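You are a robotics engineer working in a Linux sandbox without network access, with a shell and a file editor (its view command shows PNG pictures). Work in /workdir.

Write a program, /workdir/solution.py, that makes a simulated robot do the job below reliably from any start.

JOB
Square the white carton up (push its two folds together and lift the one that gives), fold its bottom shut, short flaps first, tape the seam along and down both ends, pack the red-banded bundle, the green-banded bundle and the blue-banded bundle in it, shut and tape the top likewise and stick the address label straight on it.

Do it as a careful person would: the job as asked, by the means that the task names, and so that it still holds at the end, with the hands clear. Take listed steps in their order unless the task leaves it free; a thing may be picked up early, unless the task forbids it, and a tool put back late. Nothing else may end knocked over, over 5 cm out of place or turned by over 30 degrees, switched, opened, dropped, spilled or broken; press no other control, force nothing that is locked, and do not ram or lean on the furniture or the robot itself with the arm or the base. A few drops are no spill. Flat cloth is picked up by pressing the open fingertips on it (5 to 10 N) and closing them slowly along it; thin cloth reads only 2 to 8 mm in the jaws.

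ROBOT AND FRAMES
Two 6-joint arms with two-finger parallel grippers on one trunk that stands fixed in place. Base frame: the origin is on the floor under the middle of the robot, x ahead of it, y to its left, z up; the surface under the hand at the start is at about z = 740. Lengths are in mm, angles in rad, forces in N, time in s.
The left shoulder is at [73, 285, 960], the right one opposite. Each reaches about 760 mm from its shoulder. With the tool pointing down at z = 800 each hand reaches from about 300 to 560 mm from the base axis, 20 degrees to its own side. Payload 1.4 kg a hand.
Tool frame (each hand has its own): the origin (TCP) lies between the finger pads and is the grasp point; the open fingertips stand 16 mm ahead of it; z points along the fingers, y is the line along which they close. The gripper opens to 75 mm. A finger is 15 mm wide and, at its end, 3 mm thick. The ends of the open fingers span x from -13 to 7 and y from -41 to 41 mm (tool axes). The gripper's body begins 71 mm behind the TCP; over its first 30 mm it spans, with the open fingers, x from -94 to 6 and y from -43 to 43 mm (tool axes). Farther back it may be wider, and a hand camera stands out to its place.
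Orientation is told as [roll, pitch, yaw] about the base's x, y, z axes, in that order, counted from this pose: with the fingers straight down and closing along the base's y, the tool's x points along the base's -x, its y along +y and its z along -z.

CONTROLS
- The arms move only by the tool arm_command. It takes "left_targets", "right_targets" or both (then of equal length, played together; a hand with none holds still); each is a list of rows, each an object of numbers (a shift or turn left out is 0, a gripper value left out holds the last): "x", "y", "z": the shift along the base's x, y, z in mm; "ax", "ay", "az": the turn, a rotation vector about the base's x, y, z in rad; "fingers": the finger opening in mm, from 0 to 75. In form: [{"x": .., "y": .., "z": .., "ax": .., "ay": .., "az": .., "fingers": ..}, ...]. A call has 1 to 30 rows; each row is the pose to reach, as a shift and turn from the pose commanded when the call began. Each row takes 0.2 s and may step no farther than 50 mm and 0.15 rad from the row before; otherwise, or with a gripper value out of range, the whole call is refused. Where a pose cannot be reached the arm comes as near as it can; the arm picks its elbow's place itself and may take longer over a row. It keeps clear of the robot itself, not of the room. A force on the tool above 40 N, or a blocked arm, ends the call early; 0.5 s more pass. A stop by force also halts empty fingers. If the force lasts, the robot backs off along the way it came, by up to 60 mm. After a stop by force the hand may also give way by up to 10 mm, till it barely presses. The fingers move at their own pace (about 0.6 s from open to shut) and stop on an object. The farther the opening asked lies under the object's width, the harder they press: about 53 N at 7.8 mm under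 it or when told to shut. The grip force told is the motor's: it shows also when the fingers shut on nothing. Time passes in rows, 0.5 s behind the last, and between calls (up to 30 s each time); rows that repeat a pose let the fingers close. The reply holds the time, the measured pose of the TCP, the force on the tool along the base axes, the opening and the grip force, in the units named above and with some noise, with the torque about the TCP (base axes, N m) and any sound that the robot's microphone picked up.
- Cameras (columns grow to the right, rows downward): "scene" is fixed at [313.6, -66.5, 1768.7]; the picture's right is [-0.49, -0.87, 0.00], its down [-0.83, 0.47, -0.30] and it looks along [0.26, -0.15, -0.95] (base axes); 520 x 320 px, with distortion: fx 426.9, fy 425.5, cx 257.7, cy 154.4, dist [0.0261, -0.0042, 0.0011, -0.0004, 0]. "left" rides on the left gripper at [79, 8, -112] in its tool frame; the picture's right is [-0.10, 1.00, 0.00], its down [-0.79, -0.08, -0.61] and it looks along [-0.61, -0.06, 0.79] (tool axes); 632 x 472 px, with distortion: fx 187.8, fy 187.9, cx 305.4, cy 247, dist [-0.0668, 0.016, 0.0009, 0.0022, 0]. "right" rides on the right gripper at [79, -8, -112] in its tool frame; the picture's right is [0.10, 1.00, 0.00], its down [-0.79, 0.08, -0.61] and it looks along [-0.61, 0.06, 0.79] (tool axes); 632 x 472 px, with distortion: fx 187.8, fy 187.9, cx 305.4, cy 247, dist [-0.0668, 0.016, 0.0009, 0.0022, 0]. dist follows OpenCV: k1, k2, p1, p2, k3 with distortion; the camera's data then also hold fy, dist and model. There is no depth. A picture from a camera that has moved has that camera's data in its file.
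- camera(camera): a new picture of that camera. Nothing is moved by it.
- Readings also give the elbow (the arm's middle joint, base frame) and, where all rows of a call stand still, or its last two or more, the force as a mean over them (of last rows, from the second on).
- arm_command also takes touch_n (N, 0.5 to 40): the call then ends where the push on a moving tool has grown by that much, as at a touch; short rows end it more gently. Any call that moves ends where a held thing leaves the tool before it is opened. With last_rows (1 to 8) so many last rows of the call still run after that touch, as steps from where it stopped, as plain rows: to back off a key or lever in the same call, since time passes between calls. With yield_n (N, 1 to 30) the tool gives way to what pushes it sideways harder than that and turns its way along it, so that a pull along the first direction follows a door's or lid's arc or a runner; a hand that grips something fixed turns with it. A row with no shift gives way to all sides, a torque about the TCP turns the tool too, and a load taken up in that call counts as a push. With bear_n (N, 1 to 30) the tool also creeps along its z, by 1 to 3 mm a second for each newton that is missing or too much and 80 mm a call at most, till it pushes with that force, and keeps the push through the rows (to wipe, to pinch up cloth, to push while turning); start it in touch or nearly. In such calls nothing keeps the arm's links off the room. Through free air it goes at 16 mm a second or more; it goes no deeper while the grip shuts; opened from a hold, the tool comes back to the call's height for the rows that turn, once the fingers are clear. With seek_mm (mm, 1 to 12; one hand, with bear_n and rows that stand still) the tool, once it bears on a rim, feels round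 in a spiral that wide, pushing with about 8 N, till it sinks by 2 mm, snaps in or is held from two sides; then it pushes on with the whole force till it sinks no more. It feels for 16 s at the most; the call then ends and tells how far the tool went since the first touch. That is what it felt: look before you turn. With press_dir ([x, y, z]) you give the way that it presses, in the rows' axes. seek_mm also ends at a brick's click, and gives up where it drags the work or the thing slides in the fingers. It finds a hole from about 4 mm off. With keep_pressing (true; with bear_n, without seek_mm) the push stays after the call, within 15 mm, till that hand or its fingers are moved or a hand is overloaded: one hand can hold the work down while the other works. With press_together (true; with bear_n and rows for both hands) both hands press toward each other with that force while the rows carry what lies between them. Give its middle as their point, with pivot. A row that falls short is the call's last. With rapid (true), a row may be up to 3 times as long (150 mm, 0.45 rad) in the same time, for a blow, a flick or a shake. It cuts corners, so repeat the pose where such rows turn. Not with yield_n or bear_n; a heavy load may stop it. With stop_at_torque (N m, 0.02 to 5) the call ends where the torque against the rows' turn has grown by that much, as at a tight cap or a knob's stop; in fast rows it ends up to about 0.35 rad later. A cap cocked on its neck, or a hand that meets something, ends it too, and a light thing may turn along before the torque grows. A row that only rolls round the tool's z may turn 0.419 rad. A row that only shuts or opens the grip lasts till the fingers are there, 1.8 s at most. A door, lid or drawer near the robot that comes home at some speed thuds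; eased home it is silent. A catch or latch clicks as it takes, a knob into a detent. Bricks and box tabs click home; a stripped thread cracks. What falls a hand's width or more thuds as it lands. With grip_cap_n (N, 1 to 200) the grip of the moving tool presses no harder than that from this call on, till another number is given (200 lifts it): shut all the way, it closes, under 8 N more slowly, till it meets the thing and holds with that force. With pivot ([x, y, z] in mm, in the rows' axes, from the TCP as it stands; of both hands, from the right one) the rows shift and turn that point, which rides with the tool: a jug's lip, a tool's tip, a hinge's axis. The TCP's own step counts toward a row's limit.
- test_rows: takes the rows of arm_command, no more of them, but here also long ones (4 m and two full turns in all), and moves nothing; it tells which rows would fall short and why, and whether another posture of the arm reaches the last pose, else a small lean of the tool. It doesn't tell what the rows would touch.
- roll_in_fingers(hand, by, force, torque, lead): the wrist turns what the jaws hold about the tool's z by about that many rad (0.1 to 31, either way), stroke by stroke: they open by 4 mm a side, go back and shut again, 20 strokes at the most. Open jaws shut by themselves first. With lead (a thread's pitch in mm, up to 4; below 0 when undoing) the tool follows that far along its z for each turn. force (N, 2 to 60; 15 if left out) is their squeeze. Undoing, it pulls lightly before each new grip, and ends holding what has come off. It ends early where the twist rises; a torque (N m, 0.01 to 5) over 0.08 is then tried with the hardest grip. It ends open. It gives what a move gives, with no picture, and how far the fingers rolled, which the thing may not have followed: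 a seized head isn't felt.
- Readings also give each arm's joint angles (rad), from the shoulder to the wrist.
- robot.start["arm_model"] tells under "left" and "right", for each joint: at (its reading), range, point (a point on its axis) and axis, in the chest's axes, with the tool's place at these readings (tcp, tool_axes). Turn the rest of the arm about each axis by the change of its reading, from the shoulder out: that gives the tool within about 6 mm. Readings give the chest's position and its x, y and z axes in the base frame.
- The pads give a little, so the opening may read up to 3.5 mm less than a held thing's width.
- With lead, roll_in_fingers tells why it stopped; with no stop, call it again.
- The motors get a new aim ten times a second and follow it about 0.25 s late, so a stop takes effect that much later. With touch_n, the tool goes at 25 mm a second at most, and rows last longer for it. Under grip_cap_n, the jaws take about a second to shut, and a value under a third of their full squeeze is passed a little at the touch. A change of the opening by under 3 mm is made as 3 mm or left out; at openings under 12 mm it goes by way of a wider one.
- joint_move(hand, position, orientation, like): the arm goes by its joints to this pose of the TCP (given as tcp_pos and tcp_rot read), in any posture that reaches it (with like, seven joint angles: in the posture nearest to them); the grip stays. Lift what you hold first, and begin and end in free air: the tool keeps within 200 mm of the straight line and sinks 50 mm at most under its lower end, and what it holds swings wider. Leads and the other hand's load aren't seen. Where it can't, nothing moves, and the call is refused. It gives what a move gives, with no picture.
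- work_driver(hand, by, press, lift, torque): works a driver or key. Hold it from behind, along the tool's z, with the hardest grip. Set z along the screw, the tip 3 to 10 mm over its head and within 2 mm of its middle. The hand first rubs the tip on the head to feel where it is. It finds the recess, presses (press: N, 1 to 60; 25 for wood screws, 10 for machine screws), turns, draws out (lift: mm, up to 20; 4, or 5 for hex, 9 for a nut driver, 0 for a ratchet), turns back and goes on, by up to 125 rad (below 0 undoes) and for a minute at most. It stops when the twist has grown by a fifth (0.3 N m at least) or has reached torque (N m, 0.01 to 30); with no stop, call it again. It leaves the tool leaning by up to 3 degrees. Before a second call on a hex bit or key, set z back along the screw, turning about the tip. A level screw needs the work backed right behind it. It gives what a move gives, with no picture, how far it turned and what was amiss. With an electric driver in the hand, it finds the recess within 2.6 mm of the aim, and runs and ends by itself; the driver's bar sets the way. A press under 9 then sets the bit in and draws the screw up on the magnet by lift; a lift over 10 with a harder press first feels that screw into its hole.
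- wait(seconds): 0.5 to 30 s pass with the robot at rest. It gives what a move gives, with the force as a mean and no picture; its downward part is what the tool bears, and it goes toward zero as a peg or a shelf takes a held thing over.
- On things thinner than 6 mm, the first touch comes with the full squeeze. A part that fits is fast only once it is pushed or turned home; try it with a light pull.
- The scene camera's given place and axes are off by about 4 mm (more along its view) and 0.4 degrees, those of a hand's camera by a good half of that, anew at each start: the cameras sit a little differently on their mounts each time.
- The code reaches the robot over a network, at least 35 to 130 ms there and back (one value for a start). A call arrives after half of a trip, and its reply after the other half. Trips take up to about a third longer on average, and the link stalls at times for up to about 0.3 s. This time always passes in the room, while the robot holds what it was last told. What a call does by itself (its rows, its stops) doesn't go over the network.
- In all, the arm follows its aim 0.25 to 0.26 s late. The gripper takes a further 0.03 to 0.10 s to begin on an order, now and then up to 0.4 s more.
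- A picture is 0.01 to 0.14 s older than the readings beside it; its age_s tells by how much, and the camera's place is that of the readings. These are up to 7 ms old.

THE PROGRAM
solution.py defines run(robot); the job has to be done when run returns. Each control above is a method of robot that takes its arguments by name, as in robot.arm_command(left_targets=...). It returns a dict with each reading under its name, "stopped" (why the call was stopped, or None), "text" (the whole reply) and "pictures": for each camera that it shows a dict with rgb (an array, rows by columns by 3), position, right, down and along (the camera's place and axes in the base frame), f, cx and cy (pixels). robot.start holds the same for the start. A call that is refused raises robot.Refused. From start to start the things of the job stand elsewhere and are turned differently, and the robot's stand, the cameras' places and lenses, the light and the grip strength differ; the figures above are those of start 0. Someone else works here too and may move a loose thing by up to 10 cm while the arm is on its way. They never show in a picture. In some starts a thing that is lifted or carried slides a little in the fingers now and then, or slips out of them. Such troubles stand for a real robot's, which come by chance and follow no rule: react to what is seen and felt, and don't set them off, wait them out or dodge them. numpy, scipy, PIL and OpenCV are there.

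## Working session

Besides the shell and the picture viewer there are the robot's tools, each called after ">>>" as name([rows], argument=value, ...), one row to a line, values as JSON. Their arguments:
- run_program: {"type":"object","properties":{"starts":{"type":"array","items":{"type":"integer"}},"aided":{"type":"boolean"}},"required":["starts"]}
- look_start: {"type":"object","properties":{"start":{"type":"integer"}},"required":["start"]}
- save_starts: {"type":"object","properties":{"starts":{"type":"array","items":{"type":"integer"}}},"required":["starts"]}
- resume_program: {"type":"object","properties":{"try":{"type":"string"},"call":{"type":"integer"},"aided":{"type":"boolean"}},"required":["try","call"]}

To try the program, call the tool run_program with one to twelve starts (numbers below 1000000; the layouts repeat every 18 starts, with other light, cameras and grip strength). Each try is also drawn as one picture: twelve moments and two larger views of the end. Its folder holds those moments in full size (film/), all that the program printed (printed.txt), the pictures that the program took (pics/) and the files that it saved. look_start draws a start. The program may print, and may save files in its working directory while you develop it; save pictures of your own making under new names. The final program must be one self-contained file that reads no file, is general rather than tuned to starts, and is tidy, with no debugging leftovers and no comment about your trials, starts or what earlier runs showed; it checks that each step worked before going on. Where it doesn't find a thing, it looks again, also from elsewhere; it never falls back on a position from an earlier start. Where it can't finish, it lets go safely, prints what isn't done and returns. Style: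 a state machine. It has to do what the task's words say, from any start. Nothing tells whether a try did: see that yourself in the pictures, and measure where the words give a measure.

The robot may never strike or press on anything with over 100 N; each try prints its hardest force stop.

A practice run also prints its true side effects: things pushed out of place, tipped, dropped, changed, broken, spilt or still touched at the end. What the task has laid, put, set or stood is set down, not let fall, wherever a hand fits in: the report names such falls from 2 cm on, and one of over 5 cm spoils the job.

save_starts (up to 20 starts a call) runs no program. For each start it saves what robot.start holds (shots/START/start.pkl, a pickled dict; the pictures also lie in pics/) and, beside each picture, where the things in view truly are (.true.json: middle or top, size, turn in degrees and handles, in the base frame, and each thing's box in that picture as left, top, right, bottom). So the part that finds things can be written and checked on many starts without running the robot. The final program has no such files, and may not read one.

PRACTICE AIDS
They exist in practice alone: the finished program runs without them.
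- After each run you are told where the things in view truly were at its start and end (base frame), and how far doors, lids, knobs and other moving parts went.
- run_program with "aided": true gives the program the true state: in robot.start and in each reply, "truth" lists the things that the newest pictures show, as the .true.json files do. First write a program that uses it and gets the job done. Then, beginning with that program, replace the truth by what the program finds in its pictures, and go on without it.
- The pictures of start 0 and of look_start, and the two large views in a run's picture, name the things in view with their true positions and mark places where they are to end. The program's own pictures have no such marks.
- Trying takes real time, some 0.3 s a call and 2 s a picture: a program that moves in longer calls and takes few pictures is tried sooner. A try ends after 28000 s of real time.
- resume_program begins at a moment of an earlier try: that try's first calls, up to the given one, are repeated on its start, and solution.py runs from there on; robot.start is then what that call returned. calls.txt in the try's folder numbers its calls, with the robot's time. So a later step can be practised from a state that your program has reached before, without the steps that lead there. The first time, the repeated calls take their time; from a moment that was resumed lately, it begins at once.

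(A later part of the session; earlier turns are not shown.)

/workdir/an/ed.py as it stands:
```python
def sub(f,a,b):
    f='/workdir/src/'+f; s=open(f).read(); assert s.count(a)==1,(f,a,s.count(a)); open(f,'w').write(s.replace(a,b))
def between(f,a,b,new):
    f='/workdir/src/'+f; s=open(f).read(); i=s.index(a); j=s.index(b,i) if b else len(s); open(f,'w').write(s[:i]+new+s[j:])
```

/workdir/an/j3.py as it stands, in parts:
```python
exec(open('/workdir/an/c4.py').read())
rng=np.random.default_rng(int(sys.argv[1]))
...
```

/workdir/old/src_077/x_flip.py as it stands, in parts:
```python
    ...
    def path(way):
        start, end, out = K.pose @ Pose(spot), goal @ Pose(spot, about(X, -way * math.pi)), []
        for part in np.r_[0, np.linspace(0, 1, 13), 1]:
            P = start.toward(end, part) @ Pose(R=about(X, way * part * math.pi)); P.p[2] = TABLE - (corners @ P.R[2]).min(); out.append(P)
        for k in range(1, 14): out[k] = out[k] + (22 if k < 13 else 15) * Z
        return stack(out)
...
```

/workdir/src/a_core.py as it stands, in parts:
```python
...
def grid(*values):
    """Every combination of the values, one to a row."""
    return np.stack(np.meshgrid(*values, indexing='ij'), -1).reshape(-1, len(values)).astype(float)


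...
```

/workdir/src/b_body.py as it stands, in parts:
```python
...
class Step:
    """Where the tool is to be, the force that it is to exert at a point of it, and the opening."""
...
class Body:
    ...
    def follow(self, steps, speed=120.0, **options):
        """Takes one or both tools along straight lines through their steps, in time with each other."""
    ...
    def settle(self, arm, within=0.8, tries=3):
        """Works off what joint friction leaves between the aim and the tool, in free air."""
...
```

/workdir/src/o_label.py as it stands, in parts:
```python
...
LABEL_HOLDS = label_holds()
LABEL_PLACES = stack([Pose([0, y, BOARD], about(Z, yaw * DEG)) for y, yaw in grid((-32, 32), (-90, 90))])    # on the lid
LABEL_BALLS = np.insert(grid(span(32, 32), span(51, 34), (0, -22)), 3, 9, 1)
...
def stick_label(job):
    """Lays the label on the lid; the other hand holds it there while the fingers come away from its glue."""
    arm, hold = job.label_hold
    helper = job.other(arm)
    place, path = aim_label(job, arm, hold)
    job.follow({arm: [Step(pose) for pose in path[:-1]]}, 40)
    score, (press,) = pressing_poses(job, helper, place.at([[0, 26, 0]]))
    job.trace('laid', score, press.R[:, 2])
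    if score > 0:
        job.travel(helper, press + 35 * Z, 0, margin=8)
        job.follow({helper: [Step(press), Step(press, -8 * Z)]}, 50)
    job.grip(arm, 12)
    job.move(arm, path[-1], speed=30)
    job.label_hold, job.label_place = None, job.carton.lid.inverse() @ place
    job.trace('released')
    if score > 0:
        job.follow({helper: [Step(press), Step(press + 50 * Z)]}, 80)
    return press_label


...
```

View /workdir/v/a.png

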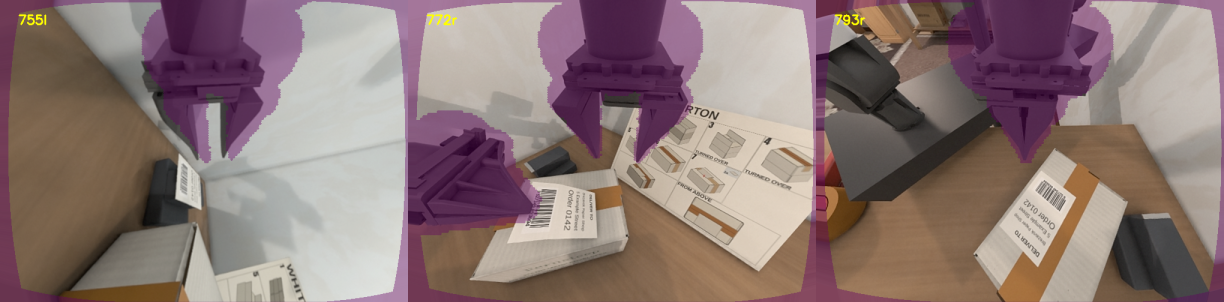

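```bash
cd /workdir && cat > /tmp/e.py <<'E'
import sys; sys.path.insert(0,'/workdir/an')
from ed import *
sub('o_label.py','''    job.follow({arm: [Step(pose) for pose in path[:-1]]}, 40)
''','''    job.follow({arm: [Step(pose) for pose in path[:-1]]}, 40)
    job.settle(arm, 5, 1)
''')
sub('o_label.py','grid((-32, 32), (-90, 90))','grid((-31, 31), (-90, 90))')
E
python3 /tmp/e.py; cat src/h_bundles.py src/i_open.py
```

```text
# ---------------------------------------------------------------- handling the bundles

def both_ways(poses):
    return join(poses, Pose(R=about(Z, math.pi)) @ poses)


def pitched(degrees):
    return about(Y, np.asarray(degrees) * DEG) @ READ_UPRIGHT


def bundle_grips():
    """Grips of a bundle, a row for each place and pitch, with the holds that they turn into, and their costs.

    The first of a row is square; the others are askew, and the bundle turns true as the fingers shut.
    """
    rows, slants = grid((0, -20, 20, -32, 32), span(70, 10)), grid((0, -10, 10, -20, 20), (0, -11, 11, -22, 22))
    middles, turns = Pose(rows[:, None, :1] * X + 17 * Z), pitched(rows[:, 1])[:, None]
    square = Pose((6 + np.abs(slants[:, :1]) / 2 + 0 * rows[:, None, :1]) * Z, turns.repeat(len(slants), 1))
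    grips = middles @ Pose(R=about(Z, slants[:, 1] * DEG) @ about(X, slants[:, 0] * DEG)) @ square
    balls, shifts = hand_balls(74), span(8, 2)[:, None] * Y
    room = np.array([(bundle_block(Pose()).distance((grips + shift).at(balls[:, :3])) - balls[:, 3]).min(-1)
                     for shift in shifts])
    cost = (np.abs(rows) @ [1 / 200, 1 / 600] + np.maximum(np.abs(rows[:, 1]) - 45, 0) / 150)[:, None]
    cost = cost + np.abs(slants) @ [1 / 70, 1 / 90] + np.maximum(5 - room.max(0), 0) ** 2 / 25
    centred = shifts[(room - np.abs(shifts[:, 1:2, None]) / 100).argmax(0)]
    return both_ways(grips + centred), both_ways(middles @ square), np.tile(cost, (2, 1))


BUNDLE_BALLS = grid((-40, -13, 13, 40), (-18.5, 18.5), (9, 25), [9])
FOOT = grid((-49, -16, 16, 49), (-27.5, 0, 27.5), [17])
GRIPS, HOLDS, GRIP_COSTS = bundle_grips()
PACK_GRIPS = {colour: both_ways(stack([Pose([x, 0, 30], pitched(pitch))]))      # they leave the hand room in the carton
              for colour, (x, pitch) in zip(BANDS, ((-35, -8), (32, 10), (-10, 4)))}
SHELF_PLACES = slid(Pose(SHELF_TOP * Z), grid((75, 100), (-105, -10, 85), (-15, 0, 15)))


def grip_scores(job, arm, colour, pose, grips):
    """Scores grips of a bundle at a pose, and the way down to them."""
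    options = dict(opening=70, touching=True, ignore=('arm', 'bundle ' + colour))
    return np.minimum(*(job.rate(arm, pose @ grips + height * Z, **options) for height in (0, 45)))


def find_bundle(job, colour):
    """Looks for a bundle where it was last, and then all over the table."""
    pose = job.bundles[colour]
    arm = job.nearer_arm(pose.p)
    job.rest(job.other(arm))
    found = locate_bundle([job.look_from(arm, pose.at(FOOT + 20 * Z))], colour, pose, 130)
    if not found:
        job.rest(job.left)
        found = locate_bundle(overview(job), colour, flat_pose(450, -150, 0), (350, 500))
    if not found:
        raise Failed(f'the {colour}-banded bundle is lost')
    job.note_bundle(colour, found)


def pick_bundle(job, arm, colour, grip, hold):
    """Takes a bundle up with a grip that leaves it in this hold."""
    planned = job.bundles[colour]
    job.rest(job.other(arm))
    job.travel(arm, planned @ grip + 50 * Z, 74)
    pose = locate_bundle([job.shot(arm)], colour, planned, 120, rise=5 if planned.p[2] < TABLE + 20 else 1)
    job.note_bundle(colour, pose) if pose else find_bundle(job, colour)
    if not pose or np.max(np.divide(planned.gap(pose), (30, 0.3))) > 1 or arm.reach(pose @ grip)[1] < -0.01:
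        raise Failed(f'the {colour}-banded bundle is not where it was')
    job.move(arm, pose @ grip + 38 * Z)
    job.settle(arm, 1.5)
    job.move(arm, pose @ grip, speed=60)
    job.settle(arm, 2)
    if arm.true_pose().p[2] > arm.aim.pose.p[2] + 4 or not 46 < job.grip(arm, 0) < 67:
        job.grip(arm, 74)
        job.shift(arm, 50 * Z)
        raise Failed(f'the {colour}-banded bundle was not gripped')
    del job.things['bundle ' + colour]
    arm.hold(hold, BUNDLE_BALLS, 0.8)
    job.shift(arm, 45 * Z, speed=80)


def lay_bundle(job, arm, colour, hold, goal):
    job.travel(arm, goal @ hold + 30 * Z)
    job.settle(arm, 3)
    job.move(arm, goal @ hold, speed=40)
    job.grip(arm, 72)
    job.note_bundle(colour, goal)
    job.shift(arm, 50 * Z)
    found = locate_bundle([job.shot(arm)], colour, goal, 30)
    job.note_bundle(colour, found) if found else find_bundle(job, colour)


def move_bundle(job, colour, goals, worth, good, least):
    """Carries a bundle to the goal of most worth that is good. Tells whether a grip above the least served."""
    goals, worth = goals[worth > 0], np.tile(worth[worth > 0], 2)
    goals, options = join(goals, goals @ Pose(R=about(Z, math.pi))), []
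    for arm in job.arms:
        scores = grip_scores(job, arm, colour, job.bundles[colour], GRIPS)
        scores = np.where(scores > 0.15, np.minimum(scores, 0.8) - GRIP_COSTS, -9)
        usable = np.flatnonzero(scores.max(1) > least)
        ease = arm.reach(goals[:, None] @ HOLDS[usable, 0])[1] / 0.2
        total = np.where(ease > 0.25, worth[:, None] + 0.3 * np.minimum(ease, 1) + scores.max(1)[usable], -9)
        for k in np.flatnonzero(total.max(1, initial=-9) > -9):
            options += [(total[k, n], arm, goals[k], usable[n], scores[usable[n]].argmax())
                        for n in np.argsort(-total[k])[:4] if total[k, n] > -9]
    for _, arm, goal, number, slant in sorted(options, key=lambda option: -option[0])[:400]:
        if grip_scores(job, arm, colour, goal, HOLDS[[number], slant])[0] > 0.3 and good(goal):
            pick_bundle(job, arm, colour, GRIPS[number, slant], HOLDS[number, slant])
            lay_bundle(job, arm, colour, HOLDS[number, slant], goal)
            return True
    return False


def to_shelf(job, colour, least):
    room = np.min([np.full(len(SHELF_PLACES.p), 60.0)]
                  + [bundle_block(pose).distance(SHELF_PLACES.at(FOOT)).min(-1)
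                     for other, pose in job.bundles.items() if other != colour], 0)
    grips = PACK_GRIPS[colour]
    ease = np.minimum(*(job.right.reach(SHELF_PLACES[:, None] @ grips + height * Z)[1] for height in (0, 60)))
    worth = np.where(room > 22, np.minimum(ease.max(1) / 0.25, 1), -1)
    return move_bundle(job, colour, SHELF_PLACES, worth - norm(SHELF_PLACES.p - job.bundles[colour].p) / 1500,
                       lambda goal: grip_scores(job, job.right, colour, goal, grips).max() > 0.3, least)


def into_reach(job, colour, least):
    """Lays a bundle where it can be taken from above."""
    pose = job.bundles[colour]
    goals = slid(pose, grid(span(240, 30), span(240, 30), np.arange(0, 180, 30)))
    room = job.table_room(goals.at(FOOT), ('bundle ' + colour,))
    goals, room = goals[room > 12], room[room > 12]
    upright = HOLDS[(HOLDS.R[:, 0, 2, 2] < -0.75) & (HOLDS.p[:, 0, 0] == 0), 0]
    ease = np.max([np.clip(arm.reach(goals[:, None] @ upright)[1] / 0.2, 0, 1).sum(1) for arm in job.arms], 0)
    worth = np.minimum(ease / 6, 1) + np.minimum(room, 40) / 100 - norm(goals.p - pose.p) / 1000 - 0.5
    return move_bundle(job, colour, goals, worth, lambda goal: max(
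        grip_scores(job, arm, colour, goal, upright).max() for arm in job.arms) > 0.5, least)


def shelve(job):
    """Makes room on the table: the bundles wait on the robot's own shelf till the carton is ready."""
    for colour in BANDS:
        if 'bundle ' + colour not in job.things:
            find_bundle(job, colour)
    lying = [colour for colour, pose in job.bundles.items() if pose.p[2] < TABLE + 20]
    if not lying:
        return place_flat
    for least in (0.4, 0.1, -1):
        if any(move(job, colour, least) for move in (to_shelf, into_reach) for colour in lying):
            return shelve
    raise Failed('no bundle can be reached')


# ---------------------------------------------------------------- squaring the carton up

FINGER_EDGE = np.array([7.0, 0, 16])
FLAT_RIM = np.vstack([grid(span(185, 37), (-127, 127), [6]), grid((-185, 185), span(127, 42), [6])])
FLAT_GRIPS = stack([placed(spot, about(Z, roll * DEG) @ R, TIP) for spot in grid((0, -50, 50), (0, -50, 50), [11])
                    for roll in (0, 90, 180, 270) for R in pitched([0, -20, 20])])
STOP_LEANS = (0, 0.1, 0.2, 0.3)


def fold_stop(lean, opened=0):
    """The shut left fingers against the left fold, in the flat carton's frame, with the walls opened by degrees."""
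    return placed([-187.6, 0, 1.3 + 7 * lean], about(Y, -0.2 * opened * DEG) @ axes([0.466, lean, -1], y=-X), TIP)


def fold_lifter(opened=2):
    """The open right fingers under the right fold, which swings up on an arc."""
    spot = [35.1 + 150 * math.cos(opened * DEG), 0, 3.2 + 150 * math.sin(opened * DEG)]
    return placed(spot, axes([-0.675, 0, -1], x=-X), FINGER_EDGE)


def squeeze_scores(job, flats):
    """Scores an array of poses of the flat carton for being squared up there, for each lean of the left hand."""
    options = dict(touching=True, ignore=('arm', 'carton'))
    right = np.min([job.rate(job.right, flats @ fold_lifter(angle) + 12 * Z, -force * flats.R[:, :, 0], opening=64,
                             **options) for angle, force in ((2, 18), (50, 4), (95, 0), (143, 0))], 0)
    left = [np.min([job.rate(job.left, flats @ fold_stop(lean, angle) + 12 * Z, opening=0, **options)
                    for angle in (0, 95)], 0) - lean for lean in STOP_LEANS]
    lying = job.table_room(flats.at(grid((-185, -75, 35), (-150, 150), [60])), ('carton', 'wall'), overhang=130)
    return np.minimum(left, np.minimum(right, lying / 20))


def find_flat_again(job, arm=None, reach=130):
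    """Looks for the flat carton, from where a hand stands or else from above."""
    shot = job.shot(arm) if arm else job.look_from(job.right, job.flat.at(FLAT_RIM), (260, 400), 0.75)
    pose, part = locate([shot], FLAT, job.flat, reach, reach / 3, 10 if reach > 50 else 4)
    if part < 0.5 and not arm:
        pose, part = locate(overview(job), FLAT, job.flat, 200, 60, 14)
    if part < 0.4:
        raise Failed('the flat carton is not to be seen')
    job.note_flat(pose)
    return pose


def drag(job, arm, start, end, force):
    """Presses the fingertips on something that lies on the table, and draws it along."""
    job.move(arm, start, push=-3 * Z, speed=40)
    pull = 0.3 * force * unit(end.p - start.p + 1e-6)
    steps = [Step(start.toward(end, part), -force * Z + pull * (part > 0)) for part in np.linspace(0, 1, 5)]
    job.follow({arm: steps}, 60)
    job.follow({arm: [Step(arm.true_pose()), Step(arm.true_pose() + 45 * Z)]}, 80)


def place_flat(job):
    """Draws the flat carton to where both hands can get at its folds."""
    arm = job.right
    job.rest(job.left)
    flat = find_flat_again(job)
    xs, ys, yaws = range(290, 501, 15), range(-380, -139, 15), range(-120, -74, 5)
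    goals = slid(Pose(TABLE * Z), grid(xs, ys, yaws))
    score = np.minimum(squeeze_scores(job, goals).max(0), job.table_room(goals.at(FLAT_RIM), ('carton',), 110) / 25)
    score = uniform_filter(np.clip(score, -0.3, 1).reshape(len(xs), len(ys), -1), 3, mode='constant').ravel()
    if squeeze_scores(job, stack([flat])).max() > min(0.45, 0.7 * score.max()):
        return square_up
    for number in np.argsort(norm(goals.p - flat.p) / 1000 - score)[:60]:
        swing = wrap(yaw_of(goals[number]) - yaw_of(flat)) / DEG
        goal = slid(goals[number], (0, 0, 0.15 * swing + np.clip(swing, -3, 3)))
        swept = stack([flat.toward(goal, part) for part in np.linspace(0, 1, 7)])
        grips = job.rate(arm, swept[:, None] @ FLAT_GRIPS + 12 * Z, touching=True, ignore=('carton',)).min(0)
        if grips.max() > 0.2 and job.table_room(swept[1:].at(FLAT_RIM), ('carton',), 150).min() > -5:
            grip = FLAT_GRIPS[(grips - norm(FLAT_GRIPS.p[:, :2]) / 150 + FLAT_GRIPS.R[:, 2, 2] * -2).argmax()]
            job.travel(arm, flat @ grip + 30 * Z, 75)
            drag(job, arm, flat @ grip, goal @ grip, 8)
            job.note_flat(goals[number])
            return place_flat
    raise Failed('there is no room to square the carton up')


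def square_up(job):
    """Pushes the folds together, lifts the right one, and bends the walls on past square so that they stay."""
    left, right, flat = job.left, job.right, job.flat
    lean = STOP_LEANS[squeeze_scores(job, stack([flat])).argmax()]
    job.travel(right, flat @ (fold_lifter() + (12, 0, 25)), 64)
    job.travel(left, flat @ (fold_stop(lean) + (-8, 0, 20)), 0)
    for arm in job.arms:
        job.settle(arm, 2)
    frames = {arm: find_flat_again(job, arm, 20) for arm in job.arms}
    along = flat.R[:, 0]
    stop, lifter = frames[left] @ fold_stop(lean), frames[right] @ fold_lifter()
    job.follow({left: [Step(stop + (-4 * along - 3 * Z))], right: [Step(lifter + (4 * along - 3 * Z))]}, 40)
    for force, down, up in ((0, 3, 0), (3, 3, 0), (6, 3, 0), (12, 3, 0), (18, 3, 0), (18, 0, 4), (18, 0, 12), (18, 0, 24)):
        job.follow({left: [Step(stop, force * along - 3 * Z)],
                    right: [Step(lifter + up * Z, -force * along - down * Z, point=FINGER_EDGE)]}, 30)
        job.trace(force, up)
        if abs(norm(left.true_pose().p - right.true_pose().p) - norm(stop.p - lifter.p)) > 20:
            raise Failed('a hand has slipped off its fold')
        if 0 < force < 18:
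            stop, lifter = Pose(left.true_pose().p, stop.R), Pose(right.true_pose().p, lifter.R)
    frames = {left: stop @ fold_stop(lean).inverse(), right: lifter @ fold_lifter().inverse()}

    def lifting(angle, force, down):
        way = flat.R @ unit([220 + 150 * math.cos(angle * DEG), 0, 150 * math.sin(angle * DEG)])
        return {left: [Step(frames[left] @ fold_stop(lean, angle), force * way * [1, 1, 0] - 3 * Z)],
                right: [Step(frames[right] @ fold_lifter(angle), -force * way - down * Z, point=FINGER_EDGE)]}

    for stage in ((25, 10, 0), (35, 6, 0), (50, 4, 0), (70, 4, 0), (90, 3, 2), (95, 1, 5)):
        job.follow(lifting(*stage), 40)
        job.trace(*stage)
    job.move(left, left.true_pose() + -35 * along + 25 * Z)
    job.shift(left, -70 * along + 60 * Z)
    for angle, down in ((110, 3), (125, 2), (143, 2), (143, 2), (125, 1), (108, 1), (97, 0)):
        job.follow({right: lifting(angle, 0, down)[right]}, 50)
        job.trace(angle, down)
    job.shift(right, 35 * Z + 20 * along, speed=50)
    del job.things['carton']
    job.note_carton(Carton(flat @ Pose([-66, 0, 77], about(X, -math.pi / 2)), 5 * DEG))
    return stand_up
```

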